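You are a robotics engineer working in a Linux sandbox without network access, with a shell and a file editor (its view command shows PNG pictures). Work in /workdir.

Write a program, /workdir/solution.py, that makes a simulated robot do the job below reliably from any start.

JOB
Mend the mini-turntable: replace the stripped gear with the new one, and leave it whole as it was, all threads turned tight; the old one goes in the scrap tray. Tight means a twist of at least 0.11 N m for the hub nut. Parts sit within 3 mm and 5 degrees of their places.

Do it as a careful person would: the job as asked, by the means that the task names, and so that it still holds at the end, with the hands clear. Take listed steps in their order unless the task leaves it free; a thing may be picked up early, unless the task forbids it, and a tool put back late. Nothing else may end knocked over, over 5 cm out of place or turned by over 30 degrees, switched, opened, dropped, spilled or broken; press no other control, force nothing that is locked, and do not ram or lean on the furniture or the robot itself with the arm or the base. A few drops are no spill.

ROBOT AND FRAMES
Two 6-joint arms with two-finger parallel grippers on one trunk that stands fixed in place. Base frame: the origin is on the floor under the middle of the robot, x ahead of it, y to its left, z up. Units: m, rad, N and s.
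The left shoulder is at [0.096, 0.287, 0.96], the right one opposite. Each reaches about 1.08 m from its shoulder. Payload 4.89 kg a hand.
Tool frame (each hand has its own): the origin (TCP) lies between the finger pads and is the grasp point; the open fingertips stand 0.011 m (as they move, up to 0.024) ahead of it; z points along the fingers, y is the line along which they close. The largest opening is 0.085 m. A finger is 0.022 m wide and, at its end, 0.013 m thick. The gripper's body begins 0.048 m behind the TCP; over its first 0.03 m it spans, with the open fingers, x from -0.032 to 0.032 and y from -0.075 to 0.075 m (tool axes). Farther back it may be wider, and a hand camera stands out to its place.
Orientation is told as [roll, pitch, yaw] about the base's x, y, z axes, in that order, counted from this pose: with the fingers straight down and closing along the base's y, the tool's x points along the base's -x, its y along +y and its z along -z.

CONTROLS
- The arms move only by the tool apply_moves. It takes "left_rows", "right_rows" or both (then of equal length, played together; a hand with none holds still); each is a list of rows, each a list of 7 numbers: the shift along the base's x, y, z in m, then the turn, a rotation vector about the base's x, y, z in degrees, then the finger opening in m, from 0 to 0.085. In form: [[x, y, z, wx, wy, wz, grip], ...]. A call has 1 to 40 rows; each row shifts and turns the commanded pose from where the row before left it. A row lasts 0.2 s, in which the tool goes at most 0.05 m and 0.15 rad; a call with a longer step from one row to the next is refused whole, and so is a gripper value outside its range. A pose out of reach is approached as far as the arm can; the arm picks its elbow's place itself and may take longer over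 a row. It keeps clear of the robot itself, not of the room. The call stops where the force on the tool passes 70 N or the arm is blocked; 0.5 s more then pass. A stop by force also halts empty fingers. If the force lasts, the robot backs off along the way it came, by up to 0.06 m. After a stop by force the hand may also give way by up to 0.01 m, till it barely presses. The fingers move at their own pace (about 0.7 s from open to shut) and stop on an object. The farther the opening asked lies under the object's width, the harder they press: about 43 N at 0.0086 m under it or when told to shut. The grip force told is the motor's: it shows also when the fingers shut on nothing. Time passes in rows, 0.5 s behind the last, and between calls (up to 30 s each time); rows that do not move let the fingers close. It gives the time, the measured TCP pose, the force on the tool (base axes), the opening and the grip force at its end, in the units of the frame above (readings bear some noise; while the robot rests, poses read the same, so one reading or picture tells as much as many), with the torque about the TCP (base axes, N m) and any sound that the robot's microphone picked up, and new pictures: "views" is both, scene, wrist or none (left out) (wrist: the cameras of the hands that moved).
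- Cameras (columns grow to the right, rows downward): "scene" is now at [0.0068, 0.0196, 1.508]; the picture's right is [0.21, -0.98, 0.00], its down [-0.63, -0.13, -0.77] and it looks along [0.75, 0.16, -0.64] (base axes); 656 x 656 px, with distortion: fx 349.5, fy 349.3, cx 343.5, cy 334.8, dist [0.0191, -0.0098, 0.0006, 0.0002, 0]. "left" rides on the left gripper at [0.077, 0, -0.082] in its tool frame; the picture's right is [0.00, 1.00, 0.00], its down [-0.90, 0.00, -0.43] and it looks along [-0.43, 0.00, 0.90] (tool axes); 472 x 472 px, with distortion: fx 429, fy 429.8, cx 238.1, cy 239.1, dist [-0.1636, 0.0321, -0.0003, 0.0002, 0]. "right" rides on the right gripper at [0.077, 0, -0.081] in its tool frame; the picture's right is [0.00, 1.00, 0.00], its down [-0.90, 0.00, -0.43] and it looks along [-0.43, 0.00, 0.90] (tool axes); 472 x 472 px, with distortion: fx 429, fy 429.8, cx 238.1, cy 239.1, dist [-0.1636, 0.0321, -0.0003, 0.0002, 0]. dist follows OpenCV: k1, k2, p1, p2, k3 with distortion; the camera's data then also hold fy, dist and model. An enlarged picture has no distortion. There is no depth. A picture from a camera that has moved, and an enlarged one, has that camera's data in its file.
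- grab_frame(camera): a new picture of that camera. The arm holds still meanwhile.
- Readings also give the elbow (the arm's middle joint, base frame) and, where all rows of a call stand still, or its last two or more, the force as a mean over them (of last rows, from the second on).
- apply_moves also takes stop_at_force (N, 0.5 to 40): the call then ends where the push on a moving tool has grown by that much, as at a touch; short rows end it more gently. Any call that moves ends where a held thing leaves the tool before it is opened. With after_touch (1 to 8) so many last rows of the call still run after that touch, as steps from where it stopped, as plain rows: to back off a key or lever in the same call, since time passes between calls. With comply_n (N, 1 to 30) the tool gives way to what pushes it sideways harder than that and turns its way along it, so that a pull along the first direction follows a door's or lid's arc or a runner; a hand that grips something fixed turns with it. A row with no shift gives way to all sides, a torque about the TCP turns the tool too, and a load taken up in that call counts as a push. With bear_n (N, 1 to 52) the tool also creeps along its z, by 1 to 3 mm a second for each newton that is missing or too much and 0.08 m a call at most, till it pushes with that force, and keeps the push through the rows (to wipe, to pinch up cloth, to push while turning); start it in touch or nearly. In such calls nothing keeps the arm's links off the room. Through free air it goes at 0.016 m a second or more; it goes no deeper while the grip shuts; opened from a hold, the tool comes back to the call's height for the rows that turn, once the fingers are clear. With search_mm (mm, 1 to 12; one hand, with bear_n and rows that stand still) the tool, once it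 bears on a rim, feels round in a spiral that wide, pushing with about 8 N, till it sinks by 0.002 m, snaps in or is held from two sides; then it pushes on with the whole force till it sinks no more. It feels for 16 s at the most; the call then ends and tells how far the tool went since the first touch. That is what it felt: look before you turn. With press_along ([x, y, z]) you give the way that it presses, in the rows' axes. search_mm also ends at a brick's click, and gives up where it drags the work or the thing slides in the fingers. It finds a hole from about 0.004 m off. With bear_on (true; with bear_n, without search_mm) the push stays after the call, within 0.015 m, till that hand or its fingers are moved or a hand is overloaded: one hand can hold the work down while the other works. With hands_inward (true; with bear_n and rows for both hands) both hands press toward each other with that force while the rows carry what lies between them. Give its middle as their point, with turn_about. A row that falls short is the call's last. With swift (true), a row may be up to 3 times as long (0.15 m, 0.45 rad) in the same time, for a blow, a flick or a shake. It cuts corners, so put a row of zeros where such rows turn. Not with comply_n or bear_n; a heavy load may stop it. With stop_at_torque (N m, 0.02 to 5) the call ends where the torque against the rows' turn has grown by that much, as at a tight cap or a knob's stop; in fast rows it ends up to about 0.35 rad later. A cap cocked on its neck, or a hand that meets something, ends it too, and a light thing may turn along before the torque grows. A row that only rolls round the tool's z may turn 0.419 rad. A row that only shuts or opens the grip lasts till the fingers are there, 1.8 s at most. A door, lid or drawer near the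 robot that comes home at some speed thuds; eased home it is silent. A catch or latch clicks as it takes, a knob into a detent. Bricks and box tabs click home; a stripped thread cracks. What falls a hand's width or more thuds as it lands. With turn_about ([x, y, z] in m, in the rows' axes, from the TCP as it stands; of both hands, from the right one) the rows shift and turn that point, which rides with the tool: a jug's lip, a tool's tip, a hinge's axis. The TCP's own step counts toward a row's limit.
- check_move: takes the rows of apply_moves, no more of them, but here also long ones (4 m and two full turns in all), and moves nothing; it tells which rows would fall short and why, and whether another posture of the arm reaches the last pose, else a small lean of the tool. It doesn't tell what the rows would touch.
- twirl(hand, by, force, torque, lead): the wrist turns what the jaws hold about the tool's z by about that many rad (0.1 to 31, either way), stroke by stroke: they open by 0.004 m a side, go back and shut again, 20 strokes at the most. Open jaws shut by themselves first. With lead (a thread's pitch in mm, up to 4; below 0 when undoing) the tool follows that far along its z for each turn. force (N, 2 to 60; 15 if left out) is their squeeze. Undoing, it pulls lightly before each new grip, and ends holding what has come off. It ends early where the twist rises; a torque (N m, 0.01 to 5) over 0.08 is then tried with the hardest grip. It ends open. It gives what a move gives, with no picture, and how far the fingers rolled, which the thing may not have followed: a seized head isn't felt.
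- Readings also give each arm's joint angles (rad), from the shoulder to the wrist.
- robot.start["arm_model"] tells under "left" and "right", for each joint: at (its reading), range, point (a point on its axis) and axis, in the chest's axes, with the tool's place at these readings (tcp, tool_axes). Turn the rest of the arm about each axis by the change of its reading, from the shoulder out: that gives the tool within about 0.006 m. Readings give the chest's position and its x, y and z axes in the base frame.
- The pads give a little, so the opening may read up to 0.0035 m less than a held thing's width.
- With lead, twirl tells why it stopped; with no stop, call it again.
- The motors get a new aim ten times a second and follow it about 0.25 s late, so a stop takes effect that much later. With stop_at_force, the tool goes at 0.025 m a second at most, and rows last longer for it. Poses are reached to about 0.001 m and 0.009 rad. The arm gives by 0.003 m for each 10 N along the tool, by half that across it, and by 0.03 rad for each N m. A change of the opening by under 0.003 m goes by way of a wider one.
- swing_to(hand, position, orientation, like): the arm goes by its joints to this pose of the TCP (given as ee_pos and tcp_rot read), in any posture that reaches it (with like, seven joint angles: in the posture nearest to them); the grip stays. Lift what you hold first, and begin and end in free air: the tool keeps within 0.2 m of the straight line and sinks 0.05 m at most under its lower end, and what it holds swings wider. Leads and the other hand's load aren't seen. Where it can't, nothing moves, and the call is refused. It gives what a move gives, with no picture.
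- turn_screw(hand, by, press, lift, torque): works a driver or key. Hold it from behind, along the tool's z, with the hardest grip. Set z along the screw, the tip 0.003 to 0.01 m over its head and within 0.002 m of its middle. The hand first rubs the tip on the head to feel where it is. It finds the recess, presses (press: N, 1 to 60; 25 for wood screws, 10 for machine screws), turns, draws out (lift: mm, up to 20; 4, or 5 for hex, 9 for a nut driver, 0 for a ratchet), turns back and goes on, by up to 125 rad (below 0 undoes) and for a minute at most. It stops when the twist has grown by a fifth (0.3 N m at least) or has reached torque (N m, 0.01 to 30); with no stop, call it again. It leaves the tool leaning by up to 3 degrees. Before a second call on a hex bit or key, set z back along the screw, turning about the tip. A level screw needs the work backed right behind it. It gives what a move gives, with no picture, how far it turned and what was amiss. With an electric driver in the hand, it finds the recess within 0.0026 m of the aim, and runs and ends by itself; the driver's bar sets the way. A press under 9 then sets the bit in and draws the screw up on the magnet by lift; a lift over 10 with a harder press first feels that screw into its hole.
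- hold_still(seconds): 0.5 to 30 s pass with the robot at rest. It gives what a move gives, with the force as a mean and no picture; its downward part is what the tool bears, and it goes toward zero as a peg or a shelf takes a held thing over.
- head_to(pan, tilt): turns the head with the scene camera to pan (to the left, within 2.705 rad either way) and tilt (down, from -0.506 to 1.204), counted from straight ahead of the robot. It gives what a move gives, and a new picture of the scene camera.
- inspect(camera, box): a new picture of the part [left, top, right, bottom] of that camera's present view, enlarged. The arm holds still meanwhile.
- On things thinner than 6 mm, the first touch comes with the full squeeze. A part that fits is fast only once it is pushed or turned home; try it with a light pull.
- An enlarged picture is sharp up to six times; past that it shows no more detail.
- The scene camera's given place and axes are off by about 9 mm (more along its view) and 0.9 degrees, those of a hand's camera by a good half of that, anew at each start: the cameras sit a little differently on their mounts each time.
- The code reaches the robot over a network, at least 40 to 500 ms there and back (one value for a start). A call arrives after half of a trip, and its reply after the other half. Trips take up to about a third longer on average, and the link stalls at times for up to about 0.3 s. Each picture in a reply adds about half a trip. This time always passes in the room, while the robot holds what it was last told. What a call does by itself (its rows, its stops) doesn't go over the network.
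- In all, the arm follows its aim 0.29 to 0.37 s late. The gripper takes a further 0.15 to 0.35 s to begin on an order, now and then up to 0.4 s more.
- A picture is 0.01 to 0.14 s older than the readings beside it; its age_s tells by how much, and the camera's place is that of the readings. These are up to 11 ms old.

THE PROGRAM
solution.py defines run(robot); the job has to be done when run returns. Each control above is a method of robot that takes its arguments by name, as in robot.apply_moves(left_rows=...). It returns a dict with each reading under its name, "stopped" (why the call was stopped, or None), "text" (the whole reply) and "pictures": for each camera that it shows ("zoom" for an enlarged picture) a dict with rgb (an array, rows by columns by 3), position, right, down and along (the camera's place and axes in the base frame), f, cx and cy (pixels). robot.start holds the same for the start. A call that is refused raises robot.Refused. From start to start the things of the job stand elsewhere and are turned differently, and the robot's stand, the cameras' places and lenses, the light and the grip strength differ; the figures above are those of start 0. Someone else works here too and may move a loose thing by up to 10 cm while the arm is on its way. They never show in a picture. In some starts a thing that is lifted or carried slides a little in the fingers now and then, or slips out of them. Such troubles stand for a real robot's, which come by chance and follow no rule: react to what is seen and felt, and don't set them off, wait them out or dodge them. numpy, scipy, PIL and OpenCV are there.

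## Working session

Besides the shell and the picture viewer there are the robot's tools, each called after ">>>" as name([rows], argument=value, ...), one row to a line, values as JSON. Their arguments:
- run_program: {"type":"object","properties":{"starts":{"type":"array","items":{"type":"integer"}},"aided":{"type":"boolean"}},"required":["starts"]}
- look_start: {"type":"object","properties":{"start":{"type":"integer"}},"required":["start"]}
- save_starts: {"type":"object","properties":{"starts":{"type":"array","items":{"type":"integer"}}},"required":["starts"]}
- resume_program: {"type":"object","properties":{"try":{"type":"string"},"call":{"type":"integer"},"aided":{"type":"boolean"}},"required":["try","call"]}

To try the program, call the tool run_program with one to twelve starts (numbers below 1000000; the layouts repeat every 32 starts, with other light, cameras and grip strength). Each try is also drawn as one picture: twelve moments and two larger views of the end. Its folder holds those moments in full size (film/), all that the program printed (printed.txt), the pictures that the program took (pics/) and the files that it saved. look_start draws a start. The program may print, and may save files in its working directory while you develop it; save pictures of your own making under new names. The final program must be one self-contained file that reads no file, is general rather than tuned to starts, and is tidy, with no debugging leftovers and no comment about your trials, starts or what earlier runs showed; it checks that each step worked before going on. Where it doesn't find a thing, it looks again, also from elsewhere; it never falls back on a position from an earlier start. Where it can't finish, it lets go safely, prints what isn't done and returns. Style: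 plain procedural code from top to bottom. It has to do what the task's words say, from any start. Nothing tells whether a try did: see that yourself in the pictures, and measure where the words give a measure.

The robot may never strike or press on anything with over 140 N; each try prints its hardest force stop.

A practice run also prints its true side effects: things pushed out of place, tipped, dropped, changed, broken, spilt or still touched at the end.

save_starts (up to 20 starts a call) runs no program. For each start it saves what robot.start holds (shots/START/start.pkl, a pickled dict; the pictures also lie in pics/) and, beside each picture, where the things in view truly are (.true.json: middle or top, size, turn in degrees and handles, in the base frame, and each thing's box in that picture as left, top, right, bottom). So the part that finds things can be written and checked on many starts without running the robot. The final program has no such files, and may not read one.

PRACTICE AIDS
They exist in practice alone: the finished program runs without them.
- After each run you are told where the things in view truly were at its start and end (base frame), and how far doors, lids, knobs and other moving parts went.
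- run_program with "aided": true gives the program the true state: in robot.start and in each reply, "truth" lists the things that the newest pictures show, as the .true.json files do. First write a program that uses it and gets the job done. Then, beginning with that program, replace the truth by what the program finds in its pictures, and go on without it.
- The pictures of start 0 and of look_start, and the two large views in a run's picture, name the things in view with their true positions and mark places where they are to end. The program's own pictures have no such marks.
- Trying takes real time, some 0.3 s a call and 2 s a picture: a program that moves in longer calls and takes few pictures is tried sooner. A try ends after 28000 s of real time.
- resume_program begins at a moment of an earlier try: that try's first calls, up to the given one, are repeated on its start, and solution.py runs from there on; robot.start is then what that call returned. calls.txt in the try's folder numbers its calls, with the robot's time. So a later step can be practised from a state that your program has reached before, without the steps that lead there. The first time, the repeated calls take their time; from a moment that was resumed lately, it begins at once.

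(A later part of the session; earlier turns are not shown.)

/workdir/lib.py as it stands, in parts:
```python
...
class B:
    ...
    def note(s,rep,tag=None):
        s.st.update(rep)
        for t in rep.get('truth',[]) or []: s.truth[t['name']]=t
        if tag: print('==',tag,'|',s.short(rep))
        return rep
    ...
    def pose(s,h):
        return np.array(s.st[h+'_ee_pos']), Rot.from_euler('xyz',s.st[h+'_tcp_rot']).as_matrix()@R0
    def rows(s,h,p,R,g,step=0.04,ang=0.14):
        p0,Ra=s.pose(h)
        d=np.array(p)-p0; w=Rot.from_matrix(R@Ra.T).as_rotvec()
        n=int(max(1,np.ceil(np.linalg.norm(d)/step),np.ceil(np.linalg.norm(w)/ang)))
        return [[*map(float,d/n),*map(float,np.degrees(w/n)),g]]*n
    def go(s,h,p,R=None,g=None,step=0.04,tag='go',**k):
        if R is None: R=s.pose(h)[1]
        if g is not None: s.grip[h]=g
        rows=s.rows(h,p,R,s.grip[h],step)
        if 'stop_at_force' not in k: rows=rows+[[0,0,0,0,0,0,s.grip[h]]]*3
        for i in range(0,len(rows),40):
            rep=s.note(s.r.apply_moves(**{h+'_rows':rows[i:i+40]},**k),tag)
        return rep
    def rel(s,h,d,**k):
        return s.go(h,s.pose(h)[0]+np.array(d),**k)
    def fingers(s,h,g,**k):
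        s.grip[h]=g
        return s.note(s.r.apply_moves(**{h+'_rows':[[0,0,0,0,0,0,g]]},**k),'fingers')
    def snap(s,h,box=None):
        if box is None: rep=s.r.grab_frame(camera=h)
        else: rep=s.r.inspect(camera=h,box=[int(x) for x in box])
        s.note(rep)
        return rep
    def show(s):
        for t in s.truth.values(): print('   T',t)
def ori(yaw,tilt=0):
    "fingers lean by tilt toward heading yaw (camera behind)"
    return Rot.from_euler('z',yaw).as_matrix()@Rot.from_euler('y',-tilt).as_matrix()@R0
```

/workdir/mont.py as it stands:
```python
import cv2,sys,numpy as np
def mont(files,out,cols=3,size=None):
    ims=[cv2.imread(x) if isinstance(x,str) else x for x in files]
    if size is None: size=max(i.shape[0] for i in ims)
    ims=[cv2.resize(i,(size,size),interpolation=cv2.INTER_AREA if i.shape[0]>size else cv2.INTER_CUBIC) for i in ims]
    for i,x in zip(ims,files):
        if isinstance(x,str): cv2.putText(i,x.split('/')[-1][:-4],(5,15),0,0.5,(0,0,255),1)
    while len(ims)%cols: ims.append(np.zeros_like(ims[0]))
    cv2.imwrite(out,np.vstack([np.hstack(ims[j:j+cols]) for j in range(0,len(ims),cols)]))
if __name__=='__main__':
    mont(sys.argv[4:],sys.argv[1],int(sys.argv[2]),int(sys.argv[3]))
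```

View /workdir/v/m.png

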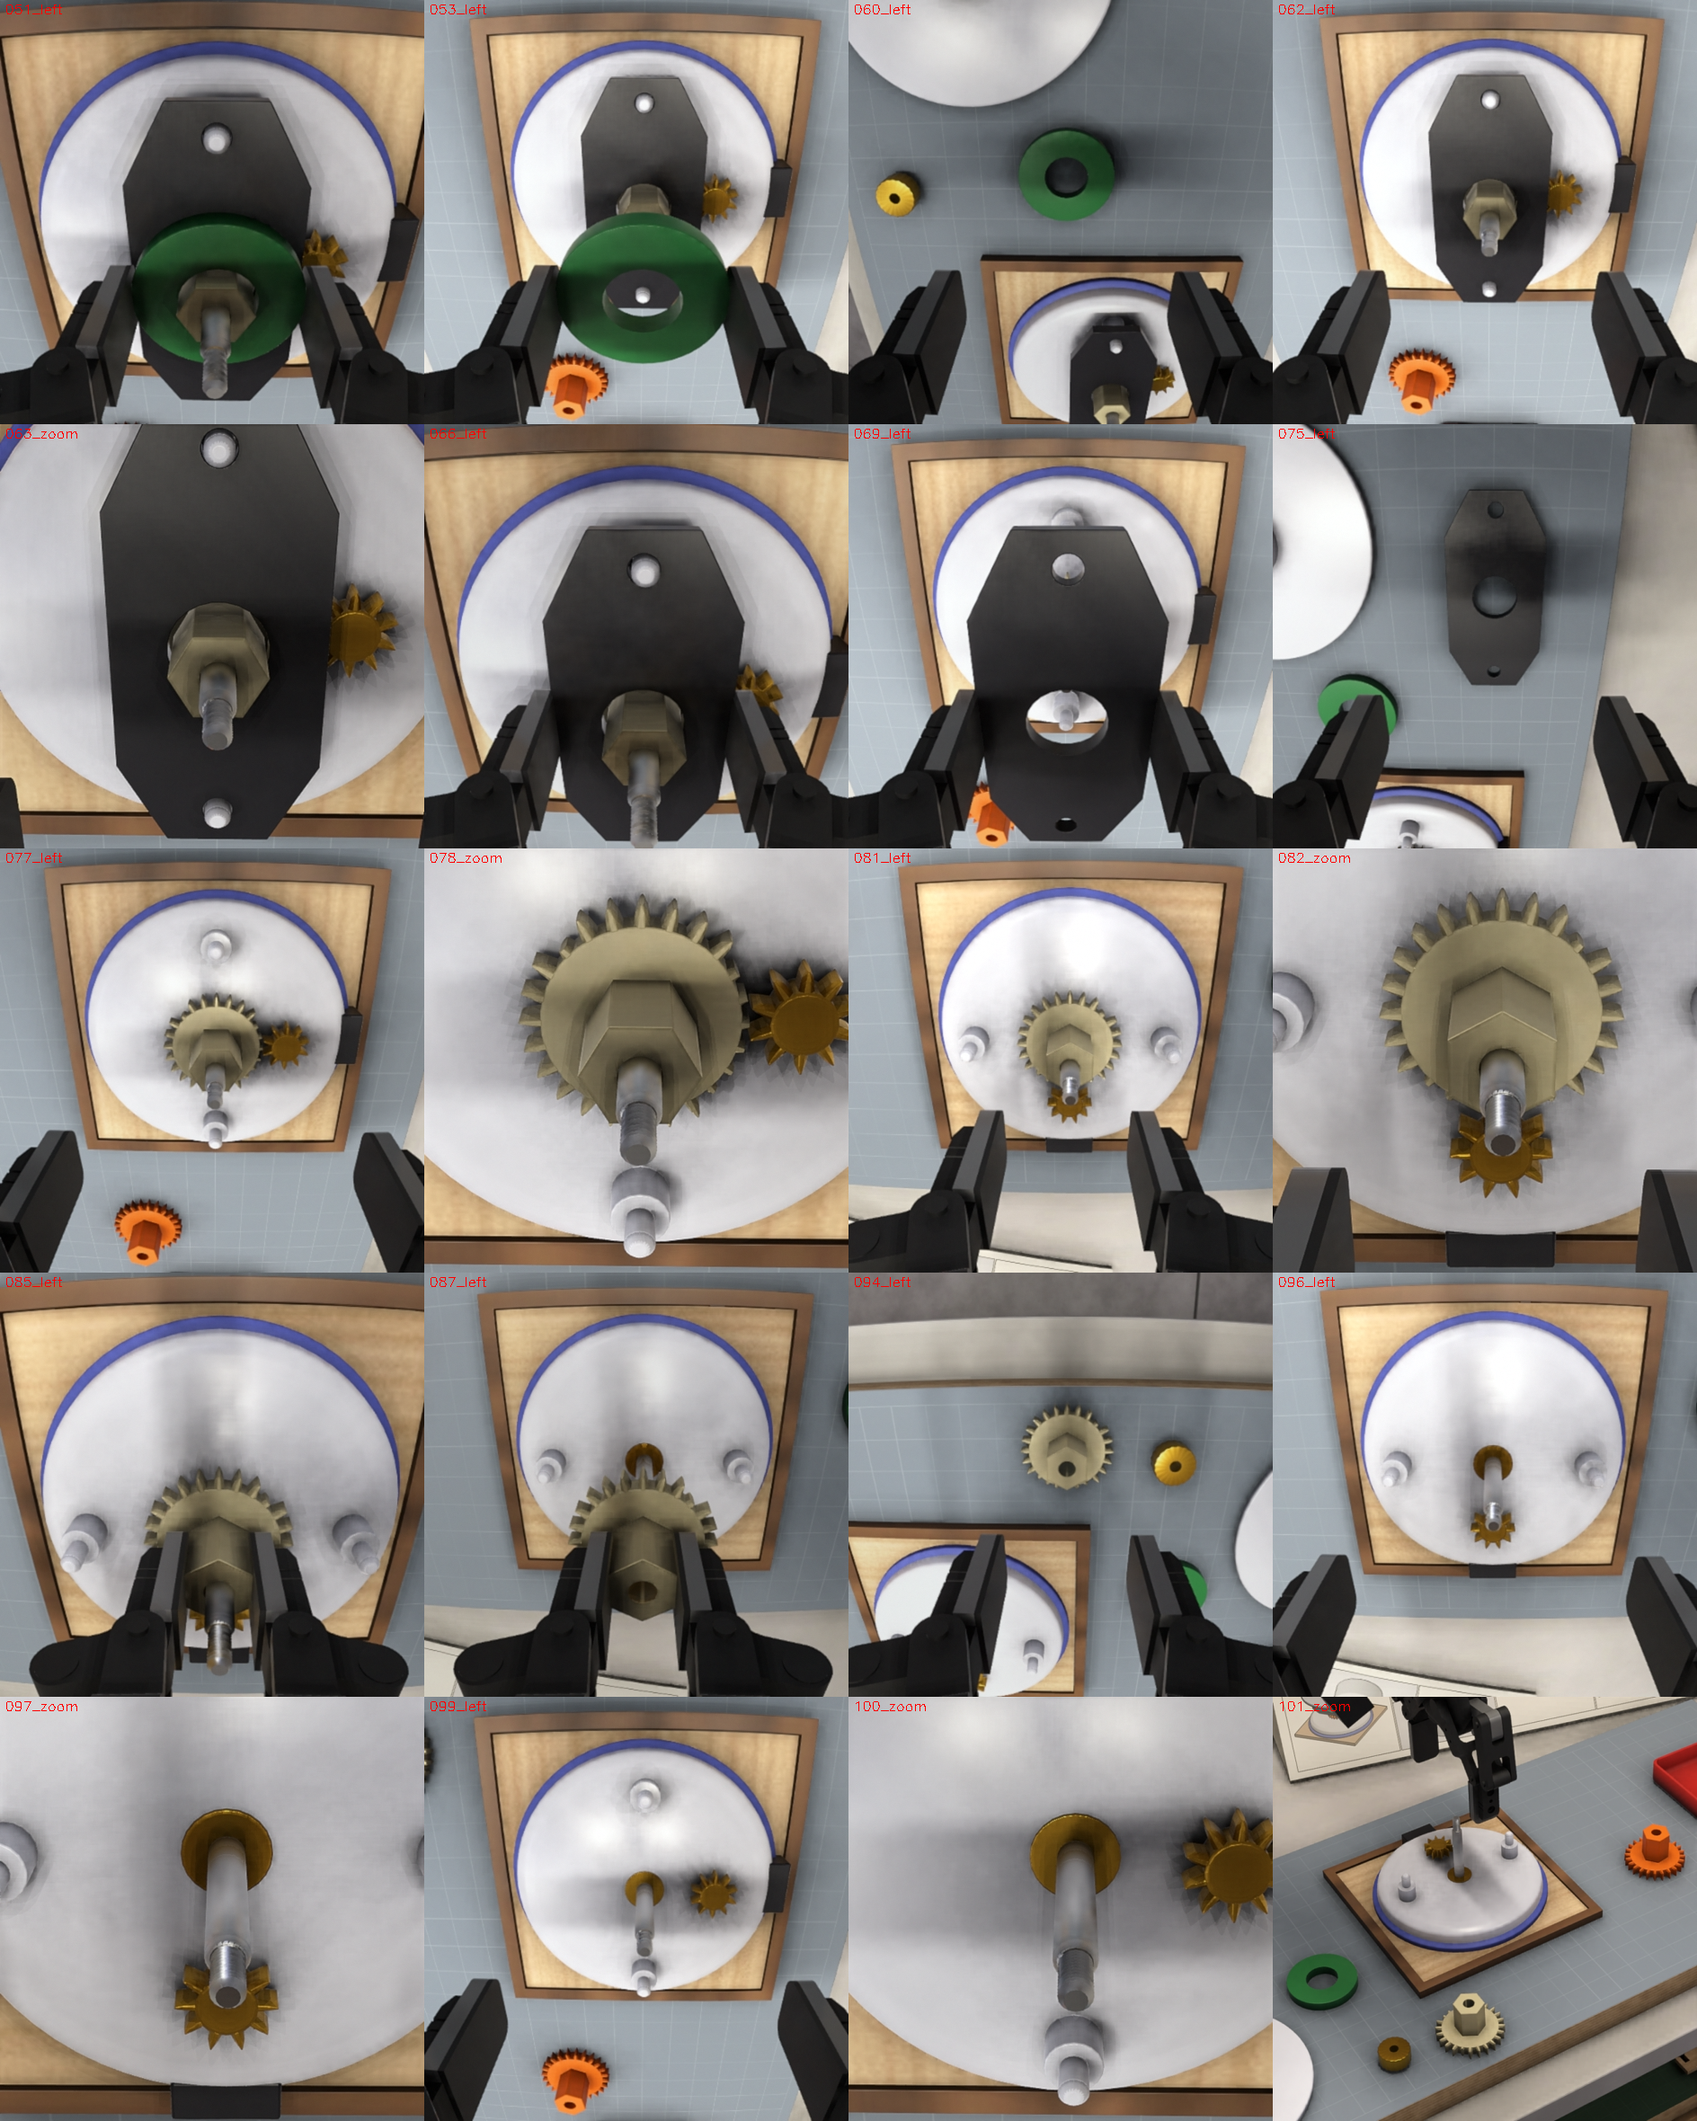

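```bash
cd /workdir; cat > solution.py <<'EOF'
import sys; sys.path.insert(0,'/workdir')
from lib import *
def run(robot):
    b=B(robot); h='left'
    b.note(robot.hold_still(seconds=0.5),'hold')
    b.grip[h]=0.085
    c=np.array([0.796,0.265,0]); u=np.array([-1,1,0])/2**.5; v=np.array([-1,-1,0])/2**.5; z=np.array([0,0,1.])
    def step(d,w=(0,0,0),n=0):
        r=b.note(robot.apply_moves(left_rows=[[*d,*w,0.085]]+[[0,0,0,0,0,0,0.085]]*n))
        print(d,w,n,r['left_ee_pos'],r['left_tcp_rot'],r['clock'])
    for i in range(6): step([0.0003,0,0])
    for i in range(6): step([-0.0003,0,0])
    for i in range(4): step([0,0,0])
    for i in range(6): step([0,0,-0.003])
    for i in range(3): step([0,0,0],n=3)
    for i in range(3): step([0,0,0.01]);step([0,0,0],n=3); step([0,0,-0.01]); step([0,0,0],n=3)
    for i in range(4): step([0,0,0],[0.2,0,0])
    for i in range(4): step([0,0,0],[-0.2,0,0])
    p=np.array([0.559,0.388,0])
    b.go(h,p+0.88*z,ori(0.0),g=0.06)
    b.go(h,p+0.796*z); b.fingers(h,0)
    b.go(h,p+0.95*z)
    R=Rot.from_euler('y',1.3).as_matrix()@ori(0)
    b.go(h,[0.55,0.2,1.05],ori(0))
    b.go(h,[0.50,0.15,1.1],R)
    r=b.note(robot.grab_frame(camera='scene'))
    P=r['pictures']['scene']; d=b.pose(h)[0]-P['position']
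    x=P['cx']+P['f']*(d@P['right'])/(d@P['along']); y=P['cy']+P['f']*(d@P['down'])/(d@P['along'])
    robot.inspect(camera='scene',box=[int(x-55),int(y-55),int(x+55),int(y+55)])
EOF
```

```text
(no output)
```

>>> resume_program(try="008_start0", call=87, aided=true)

```text
start 0: the program ran to its end; ended at 383 s after 54 calls; force stops 0; side effects: tt plate is still touched; picture: runs/009_start0/film.png
truly, at the start (base frame, m): gear middle [0.873, 0.115, 0.781], turned 114.0 degrees; mini-turntable platter middle [0.796, 0.265, 0.826], turned -45.0 degrees; hub nut middle [0.796, 0.265, 0.844], turned -45.0 degrees; scrap tray top [0.99, 0.07, 0.769], turned -45.0 degrees; mini-turntable base middle [0.796, 0.265, 0.807], turned -45.0 degrees; repair board middle [0.781, 0.251, 0.756], turned -45.0 degrees; yellow painting t-shirt middle [0.664, 0.759, 0.784]
truly, at the end (base frame, m): gear middle [0.873, 0.115, 0.781], turned 114.0 degrees; gear bridge middle [0.683, 0.464, 0.768], turned -45.0 degrees; slip ring middle [0.675, 0.342, 0.769], turned -45.0 degrees; mini-turntable platter middle [0.481, 0.15, 1.094], turned -75.0 degrees; hub nut middle [0.613, 0.265, 0.772], turned 32.0 degrees; stripped gear middle [0.65, 0.218, 0.781], turned -45.0 degrees; scrap tray top [0.99, 0.071, 0.769], turned -45.0 degrees
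 0.002, -0.785] 353.8
[0, 0, -0.01] (0, 0, 0) 0 [0.7959, 0.2651, 0.8723] [-0.003, 0.002, -0.785] 354.7
[0, 0, 0] (0, 0, 0) 3 [0.7958, 0.2651, 0.8722] [-0.003, 0.002, -0.785] 356.2
[0, 0, 0.01] (0, 0, 0) 0 [0.7954, 0.2655, 0.8823] [-0.003, 0.002, -0.785] 357.1
[0, 0, 0] (0, 0, 0) 3 [0.7955, 0.2655, 0.8823] [-0.003, 0.002, -0.785] 358.7
[0, 0, -0.01] (0, 0, 0) 0 [0.7957, 0.2656, 0.873] [-0.003, 0.002, -0.785] 359.6
[0, 0, 0] (0, 0, 0) 3 [0.7956, 0.2656, 0.8731] [-0.003, 0.002, -0.785] 361.1
[0, 0, 0] [0.2, 0, 0] 0 [0.7952, 0.2655, 0.8719] [0.007, 0.003, -0.786] 362.0
[0, 0, 0] [0.2, 0, 0] 0 [0.7953, 0.2655, 0.8719] [0.005, 0.004, -0.785] 363.0
[0, 0, 0] [0.2, 0, 0] 0 [0.7953, 0.2655, 0.872] [0.011, 0.01, -0.785] 363.9
[0, 0, 0] [0.2, 0, 0] 0 [0.7953, 0.2654, 0.8719] [0.011, 0.01, -0.785] 364.8
[0, 0, 0] [-0.2, 0, 0] 0 [0.7953, 0.2654, 0.8719] [0.011, 0.01, -0.785] 365.7
[0, 0, 0] [-0.2, 0, 0] 0 [0.7954, 0.2656, 0.8729] [0.005, 0.004, -0.786] 366.7
[0, 0, 0] [-0.2, 0, 0] 0 [0.7955, 0.2656, 0.873] [0.005, 0.004, -0.786] 367.6
[0, 0, 0] [-0.2, 0, 0] 0 [0.7955, 0.2656, 0.8729] [0.005, 0.004, -0.786] 368.5
== go | clock: 371.2 ; ee_pos: [0.5584, 0.3874, 0.8799] ; tcp_rot: [-0.005, -0.002, -0.001] ; wrist_force: [0.2, -0.2, 0.1] ; mean force: [-0.57, -0.02, 0.04] ; torque: [0.0, -0.04, 0.0] ; grip_width: 0.0604 ; finger_force: 0.1
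== go | clock: 373.2 ; ee_pos: [0.5589, 0.3882, 0.7954] ; tcp_rot: [-0.005, -0.002, -0.001] ; wrist_force: [-0.2, -0.6, 0.2] ; mean force: [0.23, -0.17, -0.17] ; torque: [-0.02, -0.04, -0.01] ; grip_width: 0.0604 ; finger_force: 0.0
== fingers | clock: 374.7 ; ee_pos: [0.5588, 0.3882, 0.7955] ; tcp_rot: [-0.009, -0.002, -0.003] ; wrist_force: [0.8, -0.5, 0.4] ; mean force: [-0.13, 0.07, 0.44] ; torque: [0.07, 0.06, 0.01] ; grip_width: 0.0395 ; finger_force: 42.6
== go | clock: 376.8 ; ee_pos: [0.5598, 0.3886, 0.9497] ; tcp_rot: [-0.007, 0.0, -0.002] ; wrist_force: [0.0, 0.3, -1.1] ; mean force: [-0.31, -0.03, -0.58] ; torque: [-0.01, -0.02, -0.01] ; grip_width: 0.0395 ; finger_force: 42.7
== go | clock: 379.3 ; ee_pos: [0.5496, 0.1996, 1.05] ; tcp_rot: [0.005, -0.002, -0.002] ; wrist_force: [0.0, -0.2, -0.5] ; mean force: [-0.2, -0.6, -0.94] ; torque: [-0.01, 0.04, 0.02] ; grip_width: 0.0395 ; finger_force: 43.4
== go | clock: 382.7 ; ee_pos: [0.5002, 0.1498, 1.0997] ; tcp_rot: [0.009, 1.3, 0.011] ; wrist_force: [-0.3, 0.4, -0.7] ; mean force: [-0.23, 0.07, -0.44] ; torque: [-0.01, -0.04, -0.03] ; grip_width: 0.0395 ; finger_force: 43.0
```

```bash
cd /workdir; head -38 runs/009_start0/printed.txt | cut -c1-200;  python3 mont.py v/m.png 2 656 $(ls runs/009_start0/pics/*.png | tail -n 2)
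```

```text
== hold | clock: 321.4 ; ee_pos: [0.7951, 0.2645, 0.89] ; tcp_rot: [-0.003, 0.002, -0.785] ; wrist_force: [-0.3, 0.2, -0.3] ; mean force: [0.1, -0.35, 0.25] ; torque: [-0.02, 0.01, 0.01] ; grip_width:
[0.0003, 0, 0] (0, 0, 0) 0 [0.7951, 0.2645, 0.89] [-0.003, 0.002, -0.785] 322.4
[0.0003, 0, 0] (0, 0, 0) 0 [0.7961, 0.2648, 0.8901] [-0.003, 0.002, -0.785] 323.3
[0.0003, 0, 0] (0, 0, 0) 0 [0.7961, 0.2647, 0.8901] [-0.003, 0.002, -0.785] 324.2
[0.0003, 0, 0] (0, 0, 0) 0 [0.7961, 0.2648, 0.8901] [-0.003, 0.002, -0.785] 325.1
[0.0003, 0, 0] (0, 0, 0) 0 [0.7969, 0.2652, 0.8901] [-0.003, 0.002, -0.785] 326.1
[0.0003, 0, 0] (0, 0, 0) 0 [0.7969, 0.2652, 0.8901] [-0.003, 0.002, -0.785] 327.0
[-0.0003, 0, 0] (0, 0, 0) 0 [0.7969, 0.2652, 0.8901] [-0.003, 0.002, -0.785] 327.9
[-0.0003, 0, 0] (0, 0, 0) 0 [0.7969, 0.2652, 0.8901] [-0.003, 0.002, -0.785] 328.9
[-0.0003, 0, 0] (0, 0, 0) 0 [0.7961, 0.2647, 0.8911] [-0.003, 0.002, -0.785] 329.8
[-0.0003, 0, 0] (0, 0, 0) 0 [0.7962, 0.2648, 0.891] [-0.003, 0.002, -0.785] 330.7
[-0.0003, 0, 0] (0, 0, 0) 0 [0.7962, 0.2648, 0.8911] [-0.003, 0.002, -0.785] 331.6
[-0.0003, 0, 0] (0, 0, 0) 0 [0.7952, 0.2648, 0.8909] [-0.003, 0.002, -0.785] 332.6
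[0, 0, 0] (0, 0, 0) 0 [0.7952, 0.2648, 0.8908] [-0.003, 0.002, -0.785] 333.5
[0, 0, 0] (0, 0, 0) 0 [0.7952, 0.2648, 0.8909] [-0.003, 0.002, -0.785] 334.4
[0, 0, 0] (0, 0, 0) 0 [0.7952, 0.2648, 0.8908] [-0.003, 0.002, -0.785] 335.3
[0, 0, 0] (0, 0, 0) 0 [0.7952, 0.2648, 0.8908] [-0.003, 0.002, -0.785] 336.3
[0, 0, -0.003] (0, 0, 0) 0 [0.7952, 0.2647, 0.8879] [-0.003, 0.002, -0.785] 337.2
[0, 0, -0.003] (0, 0, 0) 0 [0.7951, 0.2647, 0.8846] [-0.003, 0.002, -0.785] 338.1
[0, 0, -0.003] (0, 0, 0) 0 [0.7953, 0.2653, 0.8822] [-0.003, 0.002, -0.785] 339.0
[0, 0, -0.003] (0, 0, 0) 0 [0.795, 0.2653, 0.8787] [-0.003, 0.002, -0.785] 340.0
[0, 0, -0.003] (0, 0, 0) 0 [0.7949, 0.2653, 0.8758] [-0.003, 0.002, -0.785] 340.9
[0, 0, -0.003] (0, 0, 0) 0 [0.7951, 0.2655, 0.8722] [-0.003, 0.002, -0.785] 341.8
[0, 0, 0] (0, 0, 0) 3 [0.7951, 0.2655, 0.8721] [-0.003, 0.002, -0.785] 343.3
[0, 0, 0] (0, 0, 0) 3 [0.795, 0.2655, 0.872] [-0.003, 0.002, -0.785] 344.9
[0, 0, 0] (0, 0, 0) 3 [0.7951, 0.2655, 0.872] [-0.003, 0.002, -0.785] 346.4
[0, 0, 0.01] (0, 0, 0) 0 [0.795, 0.2655, 0.8828] [-0.003, 0.002, -0.785] 347.3
[0, 0, 0] (0, 0, 0) 3 [0.795, 0.2654, 0.8826] [-0.003, 0.002, -0.785] 348.9
[0, 0, -0.01] (0, 0, 0) 0 [0.7951, 0.2653, 0.872] [-0.003, 0.002, -0.785] 349.8
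[0, 0, 0] (0, 0, 0) 3 [0.795, 0.2653, 0.8721] [-0.003, 0.002, -0.785] 351.3
[0, 0, 0.01] (0, 0, 0) 0 [0.7958, 0.2647, 0.8829] [-0.003, 0.002, -0.785] 352.2
[0, 0, 0] (0, 0, 0) 3 [0.7957, 0.2648, 0.8827] [-0.003, 0.002, -0.785] 353.8
[0, 0, -0.01] (0, 0, 0) 0 [0.7959, 0.2651, 0.8723] [-0.003, 0.002, -0.785] 354.7
[0, 0, 0] (0, 0, 0) 3 [0.7958, 0.2651, 0.8722] [-0.003, 0.002, -0.785] 356.2
[0, 0, 0.01] (0, 0, 0) 0 [0.7954, 0.2655, 0.8823] [-0.003, 0.002, -0.785] 357.1
[0, 0, 0] (0, 0, 0) 3 [0.7955, 0.2655, 0.8823] [-0.003, 0.002, -0.785] 358.7
[0, 0, -0.01] (0, 0, 0) 0 [0.7957, 0.2656, 0.873] [-0.003, 0.002, -0.785] 359.6
[0, 0, 0] (0, 0, 0) 3 [0.7956, 0.2656, 0.8731] [-0.003, 0.002, -0.785] 361.1
```

View /workdir/v/m.png

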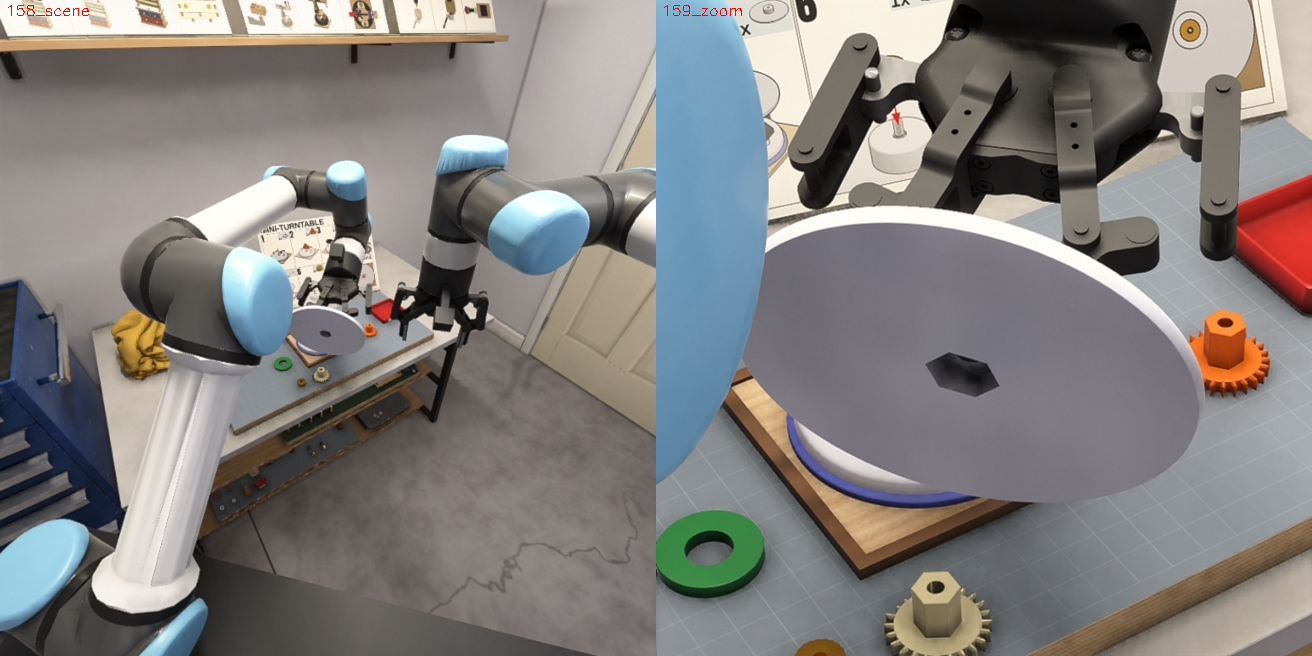

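```bash
cd /workdir; python3 - <<'EOF'
s=open('lib.py').read()
s=s.replace("""    def rows(s,h,p,R,g,step=0.04,ang=0.14):
        p0,Ra=s.pose(h)
""","""    cmd=None
    def rows(s,h,p,R,g,step=0.04,ang=0.14):
        p0,Ra=s.cmd or s.pose(h)
""")
s=s.replace("if R is None: R=s.pose(h)[1]","if R is None: R=(s.cmd or s.pose(h))[1]")
s=s.replace("""**k),tag)
        return rep""","""**k),tag)
        s.cmd=(np.array(p,float),R)
        if rep['stopped']: s.cmd[0][2]=s.pose(h)[0][2]
        return rep""")
s=s.replace("s.go(h,s.pose(h)[0]+np.array(d),**k)","s.go(h,(s.cmd or s.pose(h))[0]+np.array(d),**k)")
s=s.replace("if 'stop_at_force' not in k: rows=rows+[[0,0,0,0,0,0,s.grip[h]]]*3","if 'stop_at_force' not in k: rows=rows+[[0,0,0,0,0,0,s.grip[h]]]*2")
open('lib.py','w').write(s)
EOF
cat > solution.py <<'EOF'
import sys; sys.path.insert(0,'/workdir')
from lib import *
def run(robot):
    b=B(robot); h='left'
    b.note(robot.hold_still(seconds=0.5),'hold')
    b.grip[h]=0.085
    b.cmd=(b.pose(h)[0]+[0.0005,0.0005,0],b.pose(h)[1])
    c=np.array([0.796,0.265,0]); u=np.array([-1,1,0])/2**.5; v=np.array([-1,-1,0])/2**.5; z=np.array([0,0,1.])
    def move(name,p,yaw,yaw2,zg,op,zt,z1):
        print('-----',name)
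        p=np.array([*p,0])
        b.go(h,(b.cmd[0]*[1,1,0])+0.9*z,tag=None)
        b.go(h,p+0.9*z,ori(yaw),g=op,tag=None); b.go(h,p+0.85*z,tag=None); b.snap(h)
        b.go(h,p+zg*z); b.fingers(h,0); b.snap(h)
        b.go(h,p+0.9*z,tag=None)
        b.go(h,c+0.9*z,ori(yaw2)); b.snap(h)
        b.go(h,c+z1*z)
        b.go(h,c+(zt-0.004)*z,stop_at_force=5,step=0.002); b.snap(h); print(b.truth[name])
        if name=='hub nut': return
        b.fingers(h,op); b.rel(h,[0,0,0.05],tag=None); b.snap(h); print(b.truth[name])
    move('gear',[0.873,0.115],np.radians(24),np.radians(45),0.802,0.04,0.827,0.89)
    move('gear bridge',[0.6828,0.4638],-0.785,-0.785,0.7865,0.066,0.8225,0.875)
    move('slip ring',[0.6753,0.3424],-0.785,-0.785,0.7865,0.066,0.8285,0.875)
    move('mini-turntable platter',[0.5591,0.388],0.785,0.785,0.796,0.06,0.846,0.885)
    move('hub nut',[0.6125,0.2648],0,0,0.7915,0.04,0.8635,0.88)
    b.show()
EOF
```

```text
(no output)
```

>>> resume_program(try="008_start0", call=87, aided=true)

```text
start 0: the program ran to its end; ended at 436 s after 78 calls; force stops 0; side effects: tt nut is still touched; picture: runs/010_start0/film.png
truly, at the start (base frame, m): gear middle [0.873, 0.115, 0.781], turned 114.0 degrees; mini-turntable platter middle [0.796, 0.265, 0.826], turned -45.0 degrees; hub nut middle [0.796, 0.265, 0.844], turned -45.0 degrees; scrap tray top [0.99, 0.07, 0.769], turned -45.0 degrees; mini-turntable base middle [0.796, 0.265, 0.807], turned -45.0 degrees; repair board middle [0.781, 0.251, 0.756], turned -45.0 degrees; yellow painting t-shirt middle [0.664, 0.759, 0.784]
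truly, at the end (base frame, m): gear middle [0.796, 0.265, 0.806], turned 135.0 degrees; slip ring middle [0.797, 0.265, 0.811], turned -45.0 degrees; mini-turntable platter middle [0.796, 0.264, 0.826], turned -45.0 degrees; hub nut middle [0.796, 0.265, 0.85], turned 33.0 degrees; stripped gear middle [0.65, 0.218, 0.781], turned -45.0 degrees; scrap tray top [0.99, 0.071, 0.769], turned -45.0 degrees; mini-turntable base middle [0.796, 0.265, 0.807], turned -45.0 degrees; repair board middle [0.781, 0.251, 0.756], turned -45.0 degrees; scrap tray middle [0.99, 0.071, 0.776], turned -45.0 degrees; turntable leaflet middle [1.135, 0.344, 0.873], turned -58.0 degrees
4] ; mean force: [0.55, -0.03, 0.02] ; torque: [-0.02, 0.02, 0.01] ; grip_width: 0.0238 ; finger_force: 42.6
== go | clock: 433.3 ; ee_pos: [0.7958, 0.2637, 0.8796] ; tcp_rot: [0.003, 0.002, 0.001] ; wrist_force: [0.3, -0.1, -0.2] ; mean force: [0.22, 0.01, -0.86] ; torque: [0.02, -0.01, -0.01] ; grip_width: 0.0238 ; finger_force: 42.7
== go | clock: 435.4 ; ee_pos: [0.7961, 0.2646, 0.8687] ; tcp_rot: [0.005, 0.002, 0.001] ; wrist_force: [-0.6, 0.1, 0.5] ; torque: [-0.02, 0.0, 0.0] ; grip_width: 0.0238 ; finger_force: 42.9 ; stopped in row 8 (left hand): the force on the tool changed by as much as was asked; the commanded pose now lies on the row's line, as far along as the tool got
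{'name': 'hub nut', 'centre': [0.796, 0.265, 0.85], 'size': [0.024, 0.024, 0.014], 'yaw': 33.0, 'tilt': 0, 'foot_top_z': [0.843, 0.857]}
   T {'name': 'gear', 'centre': [0.796, 0.265, 0.806], 'size': [0.051, 0.051, 0.032], 'yaw': 135.0, 'tilt': 0, 'foot_top_z': [0.79, 0.822]}
   T {'name': 'gear bridge', 'centre': [0.796, 0.265, 0.804], 'size': [0.116, 0.054, 0.006], 'yaw': -45.0, 'tilt': 0, 'foot_top_z': [0.801, 0.807]}
   T {'name': 'slip ring', 'centre': [0.797, 0.265, 0.811], 'size': [0.054, 0.054, 0.008], 'yaw': -45.0, 'tilt': 0, 'foot_top_z': [0.807, 0.815]}
   T {'name': 'mini-turntable platter', 'centre': [0.796, 0.264, 0.826], 'size': [0.15, 0.15, 0.022], 'yaw': -45.0, 'tilt': 0, 'foot_top_z': [0.815, 0.836]}
   T {'name': 'hub nut', 'centre': [0.796, 0.265, 0.85], 'size': [0.024, 0.024, 0.014], 'yaw': 33.0, 'tilt': 0, 'foot_top_z': [0.843, 0.857]}
   T {'name': 'stripped gear', 'centre': [0.65, 0.218, 0.781], 'size': [0.051, 0.048, 0.032], 'yaw': -45.0, 'tilt': 0, 'foot_top_z': [0.765, 0.797]}
   T {'name': 'scrap tray', 'centre': [0.99, 0.071, 0.776], 'size': [0.1, 0.09, 0.022], 'yaw': -45.0, 'tilt': 0, 'foot_top_z': [0.765, 0.787]}
   T {'name': 'mini-turntable base', 'centre': [0.796, 0.265, 0.807], 'size': [0.152, 0.152, 0.084], 'yaw': -45.0, 'tilt': 0, 'foot_top_z': [0.765, 0.849]}
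   T {'name': 'repair board', 'centre': [0.781, 0.251, 0.756], 'size': [0.68, 0.3, 0.033], 'yaw': -45.0, 'tilt': 0, 'foot_top_z': [0.74, 0.773]}
   T {'name': 'turntable leaflet', 'centre': [1.135, 0.344, 0.873], 'size': [0.42, 0.193, 0.265], 'yaw': -58.0, 'tilt': 0, 'foot_top_z': [0.74, 1.005]}
   T {'name': 'yellow painting t-shirt', 'centre': [0.664, 0.759, 0.784], 'corners': [[0.656, 0.858, 0.802], [0.55, 0.746, 0.743], [0.723, 0.61, 0.747], [0.796, 0.748, 0.742]], 'top_z': 0.884}
```

```bash
cd /workdir; cat runs/010_start0/printed.txt | grep -v '^   T' | sed 's/wrist_force[^;]*;//; s/torque[^;]*;//' | cut -c1-170; cat runs/010_start0/calls.txt | tail -2; python3 mont.py v/m.png 5 360 $(ls runs/010_start0/pics/*.png | tail -n 24)
```

```text
== hold | clock: 321.5 ; ee_pos: [0.7951, 0.2645, 0.89] ; tcp_rot: [-0.003, 0.002, -0.785] ;  mean force: [0.1, -0.35, 0.25] ;  grip_width: 0.0853 ; finger_force: 0.0
----- gear
== go | clock: 328.9 ; ee_pos: [0.8725, 0.1153, 0.803] ; tcp_rot: [0.005, 0.002, 0.421] ;  mean force: [0.18, -0.27, -0.19] ;  grip_width: 0.0393 ; finger_force: 0.0
== fingers | clock: 330.4 ; ee_pos: [0.8725, 0.1153, 0.8033] ; tcp_rot: [0.005, 0.002, 0.418] ;  mean force: [0.18, -0.25, 0.27] ;  grip_width: 0.0196 ; finger_force: 42.
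== go | clock: 334.4 ; ee_pos: [0.796, 0.2649, 0.9003] ; tcp_rot: [0.005, -0.004, 0.789] ;  mean force: [-0.21, 0.51, -0.4] ;  grip_width: 0.0196 ; finger_force: 42.4
== go | clock: 335.9 ; ee_pos: [0.7958, 0.2647, 0.8906] ; tcp_rot: [0.005, -0.004, 0.789] ;  mean force: [-0.15, 0.23, -0.34] ;  grip_width: 0.0196 ; finger_force: 42.6
== go | clock: 343.4 ; ee_pos: [0.7955, 0.2644, 0.8282] ; tcp_rot: [0.005, -0.004, 0.789] ;   grip_width: 0.0196 ; finger_force: 42.3 ; stopped in row 34 (left hand): the
{'name': 'gear', 'centre': [0.796, 0.265, 0.806], 'size': [0.051, 0.051, 0.032], 'yaw': 135.0, 'tilt': 0, 'foot_top_z': [0.79, 0.822]}
== fingers | clock: 344.9 ; ee_pos: [0.7955, 0.2644, 0.8282] ; tcp_rot: [0.005, -0.004, 0.789] ;  mean force: [0.07, 0.05, 0.04] ;  grip_width: 0.0401 ; finger_force: 0.0
{'name': 'gear', 'centre': [0.796, 0.265, 0.806], 'size': [0.051, 0.051, 0.032], 'yaw': 135.0, 'tilt': 0, 'foot_top_z': [0.79, 0.822]}
----- gear bridge
== go | clock: 354.9 ; ee_pos: [0.6834, 0.4642, 0.7863] ; tcp_rot: [0.007, -0.005, -0.789] ;  mean force: [0.44, 0.02, -0.54] ;  grip_width: 0.0659 ; finger_force: 0.1
== fingers | clock: 357.1 ; ee_pos: [0.6834, 0.4642, 0.7866] ; tcp_rot: [0.005, -0.003, -0.789] ;  mean force: [0.03, 0.0, 0.08] ;  grip_width: 0.054 ; finger_force: 42.1
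== go | clock: 361.2 ; ee_pos: [0.795, 0.2647, 0.8999] ; tcp_rot: [0.005, -0.004, -0.787] ;  mean force: [0.35, -0.71, -0.42] ;  grip_width: 0.054 ; finger_force: 42.5
== go | clock: 362.7 ; ee_pos: [0.7956, 0.2656, 0.8752] ; tcp_rot: [0.007, -0.004, -0.789] ;  mean force: [-0.1, 0.12, -0.7] ;  grip_width: 0.054 ; finger_force: 42.3
== go | clock: 369.2 ; ee_pos: [0.7955, 0.2652, 0.8225] ; tcp_rot: [0.005, -0.003, -0.787] ;   grip_width: 0.054 ; finger_force: 42.3 ; stopped in row 29 (left hand): the
{'name': 'gear bridge', 'centre': [0.796, 0.265, 0.804], 'size': [0.116, 0.054, 0.006], 'yaw': -45.0, 'tilt': 0, 'foot_top_z': [0.801, 0.807]}
== fingers | clock: 370.6 ; ee_pos: [0.7964, 0.2658, 0.8226] ; tcp_rot: [0.005, -0.003, -0.787] ;  mean force: [-0.47, -0.15, -0.07] ;  grip_width: 0.066 ; finger_force: 
{'name': 'gear bridge', 'centre': [0.796, 0.265, 0.804], 'size': [0.116, 0.054, 0.006], 'yaw': -45.0, 'tilt': 0, 'foot_top_z': [0.801, 0.807]}
----- slip ring
== go | clock: 378.8 ; ee_pos: [0.6754, 0.3432, 0.7869] ; tcp_rot: [0.005, -0.003, -0.788] ;  mean force: [0.5, 0.17, -0.2] ;  grip_width: 0.066 ; finger_force: 0.1
== fingers | clock: 380.7 ; ee_pos: [0.6753, 0.3432, 0.7872] ; tcp_rot: [0.005, -0.003, -0.788] ;  mean force: [-0.02, -0.03, 0.23] ;  grip_width: 0.054 ; finger_force: 4
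== go | clock: 384.5 ; ee_pos: [0.7962, 0.2655, 0.8992] ; tcp_rot: [0.005, -0.003, -0.789] ;  mean force: [0.76, 0.06, 0.0] ;  grip_width: 0.054 ; finger_force: 43.3
== go | clock: 386.0 ; ee_pos: [0.7963, 0.2656, 0.8751] ; tcp_rot: [0.005, -0.003, -0.787] ;  mean force: [0.4, 0.15, -0.54] ;  grip_width: 0.054 ; finger_force: 42.8
== go | clock: 392.0 ; ee_pos: [0.7965, 0.2657, 0.8289] ; tcp_rot: [0.005, -0.003, -0.787] ;   grip_width: 0.054 ; finger_force: 42.4 ; stopped in row 26 (left hand): the
{'name': 'slip ring', 'centre': [0.797, 0.265, 0.811], 'size': [0.054, 0.054, 0.008], 'yaw': -45.0, 'tilt': 0, 'foot_top_z': [0.807, 0.815]}
== fingers | clock: 393.5 ; ee_pos: [0.7965, 0.2657, 0.8288] ; tcp_rot: [0.005, -0.003, -0.787] ;  mean force: [-0.22, -0.01, 0.06] ;  grip_width: 0.0656 ; finger_force: 
{'name': 'slip ring', 'centre': [0.797, 0.265, 0.811], 'size': [0.054, 0.054, 0.008], 'yaw': -45.0, 'tilt': 0, 'foot_top_z': [0.807, 0.815]}
----- mini-turntable platter
== go | clock: 403.2 ; ee_pos: [0.5603, 0.3879, 0.7955] ; tcp_rot: [0.009, 0.0, 0.785] ;  mean force: [0.34, -0.03, -0.68] ;  grip_width: 0.0598 ; finger_force: 0.0
== fingers | clock: 405.2 ; ee_pos: [0.5602, 0.388, 0.7956] ; tcp_rot: [0.007, 0.0, 0.784] ;  mean force: [-0.43, 0.27, 1.95] ;  grip_width: 0.0411 ; finger_force: 42.2
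== go | clock: 409.6 ; ee_pos: [0.796, 0.2642, 0.9008] ; tcp_rot: [0.005, -0.002, 0.784] ;  mean force: [0.74, -0.37, -1.25] ;  grip_width: 0.0411 ; finger_force: 42.3
== go | clock: 411.0 ; ee_pos: [0.7966, 0.2649, 0.8856] ; tcp_rot: [0.007, -0.002, 0.783] ;  mean force: [0.33, 0.02, -1.45] ;  grip_width: 0.0411 ; finger_force: 41.8
== go | clock: 416.1 ; ee_pos: [0.7966, 0.265, 0.8458] ; tcp_rot: [0.007, -0.002, 0.783] ;   grip_width: 0.0411 ; finger_force: 42.5 ; stopped in row 22 (left hand): the 
{'name': 'mini-turntable platter', 'centre': [0.796, 0.264, 0.826], 'size': [0.15, 0.15, 0.022], 'yaw': -45.0, 'tilt': 0, 'foot_top_z': [0.815, 0.837]}
== fingers | clock: 417.6 ; ee_pos: [0.7966, 0.2651, 0.8458] ; tcp_rot: [0.007, -0.002, 0.783] ;  mean force: [0.03, 0.05, 0.17] ;  grip_width: 0.06 ; finger_force: 0.1
{'name': 'mini-turntable platter', 'centre': [0.796, 0.264, 0.826], 'size': [0.15, 0.15, 0.022], 'yaw': -45.0, 'tilt': 0, 'foot_top_z': [0.815, 0.836]}
----- hub nut
== go | clock: 426.3 ; ee_pos: [0.6131, 0.2647, 0.791] ; tcp_rot: [0.003, 0.002, 0.001] ;  mean force: [0.33, 0.26, -0.24] ;  grip_width: 0.0399 ; finger_force: 0.1
== fingers | clock: 427.8 ; ee_pos: [0.6131, 0.2646, 0.7909] ; tcp_rot: [0.003, 0.002, 0.001] ;  mean force: [-0.17, 0.17, -0.2] ;  grip_width: 0.0238 ; finger_force: 42.
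== go | clock: 431.8 ; ee_pos: [0.7961, 0.2638, 0.8998] ; tcp_rot: [0.003, 0.0, 0.001] ;  mean force: [0.55, -0.03, 0.02] ;  grip_width: 0.0238 ; finger_force: 42.6
== go | clock: 433.3 ; ee_pos: [0.7958, 0.2637, 0.8796] ; tcp_rot: [0.003, 0.002, 0.001] ;  mean force: [0.22, 0.01, -0.86] ;  grip_width: 0.0238 ; finger_force: 42.7
== go | clock: 435.4 ; ee_pos: [0.7961, 0.2646, 0.8687] ; tcp_rot: [0.005, 0.002, 0.001] ;   grip_width: 0.0238 ; finger_force: 42.9 ; stopped in row 8 (left hand): the f
{'name': 'hub nut', 'centre': [0.796, 0.265, 0.85], 'size': [0.024, 0.024, 0.014], 'yaw': 33.0, 'tilt': 0, 'foot_top_z': [0.843, 0.857]}
164 435.4 s apply_moves
165 435.5 s grab_frame
```

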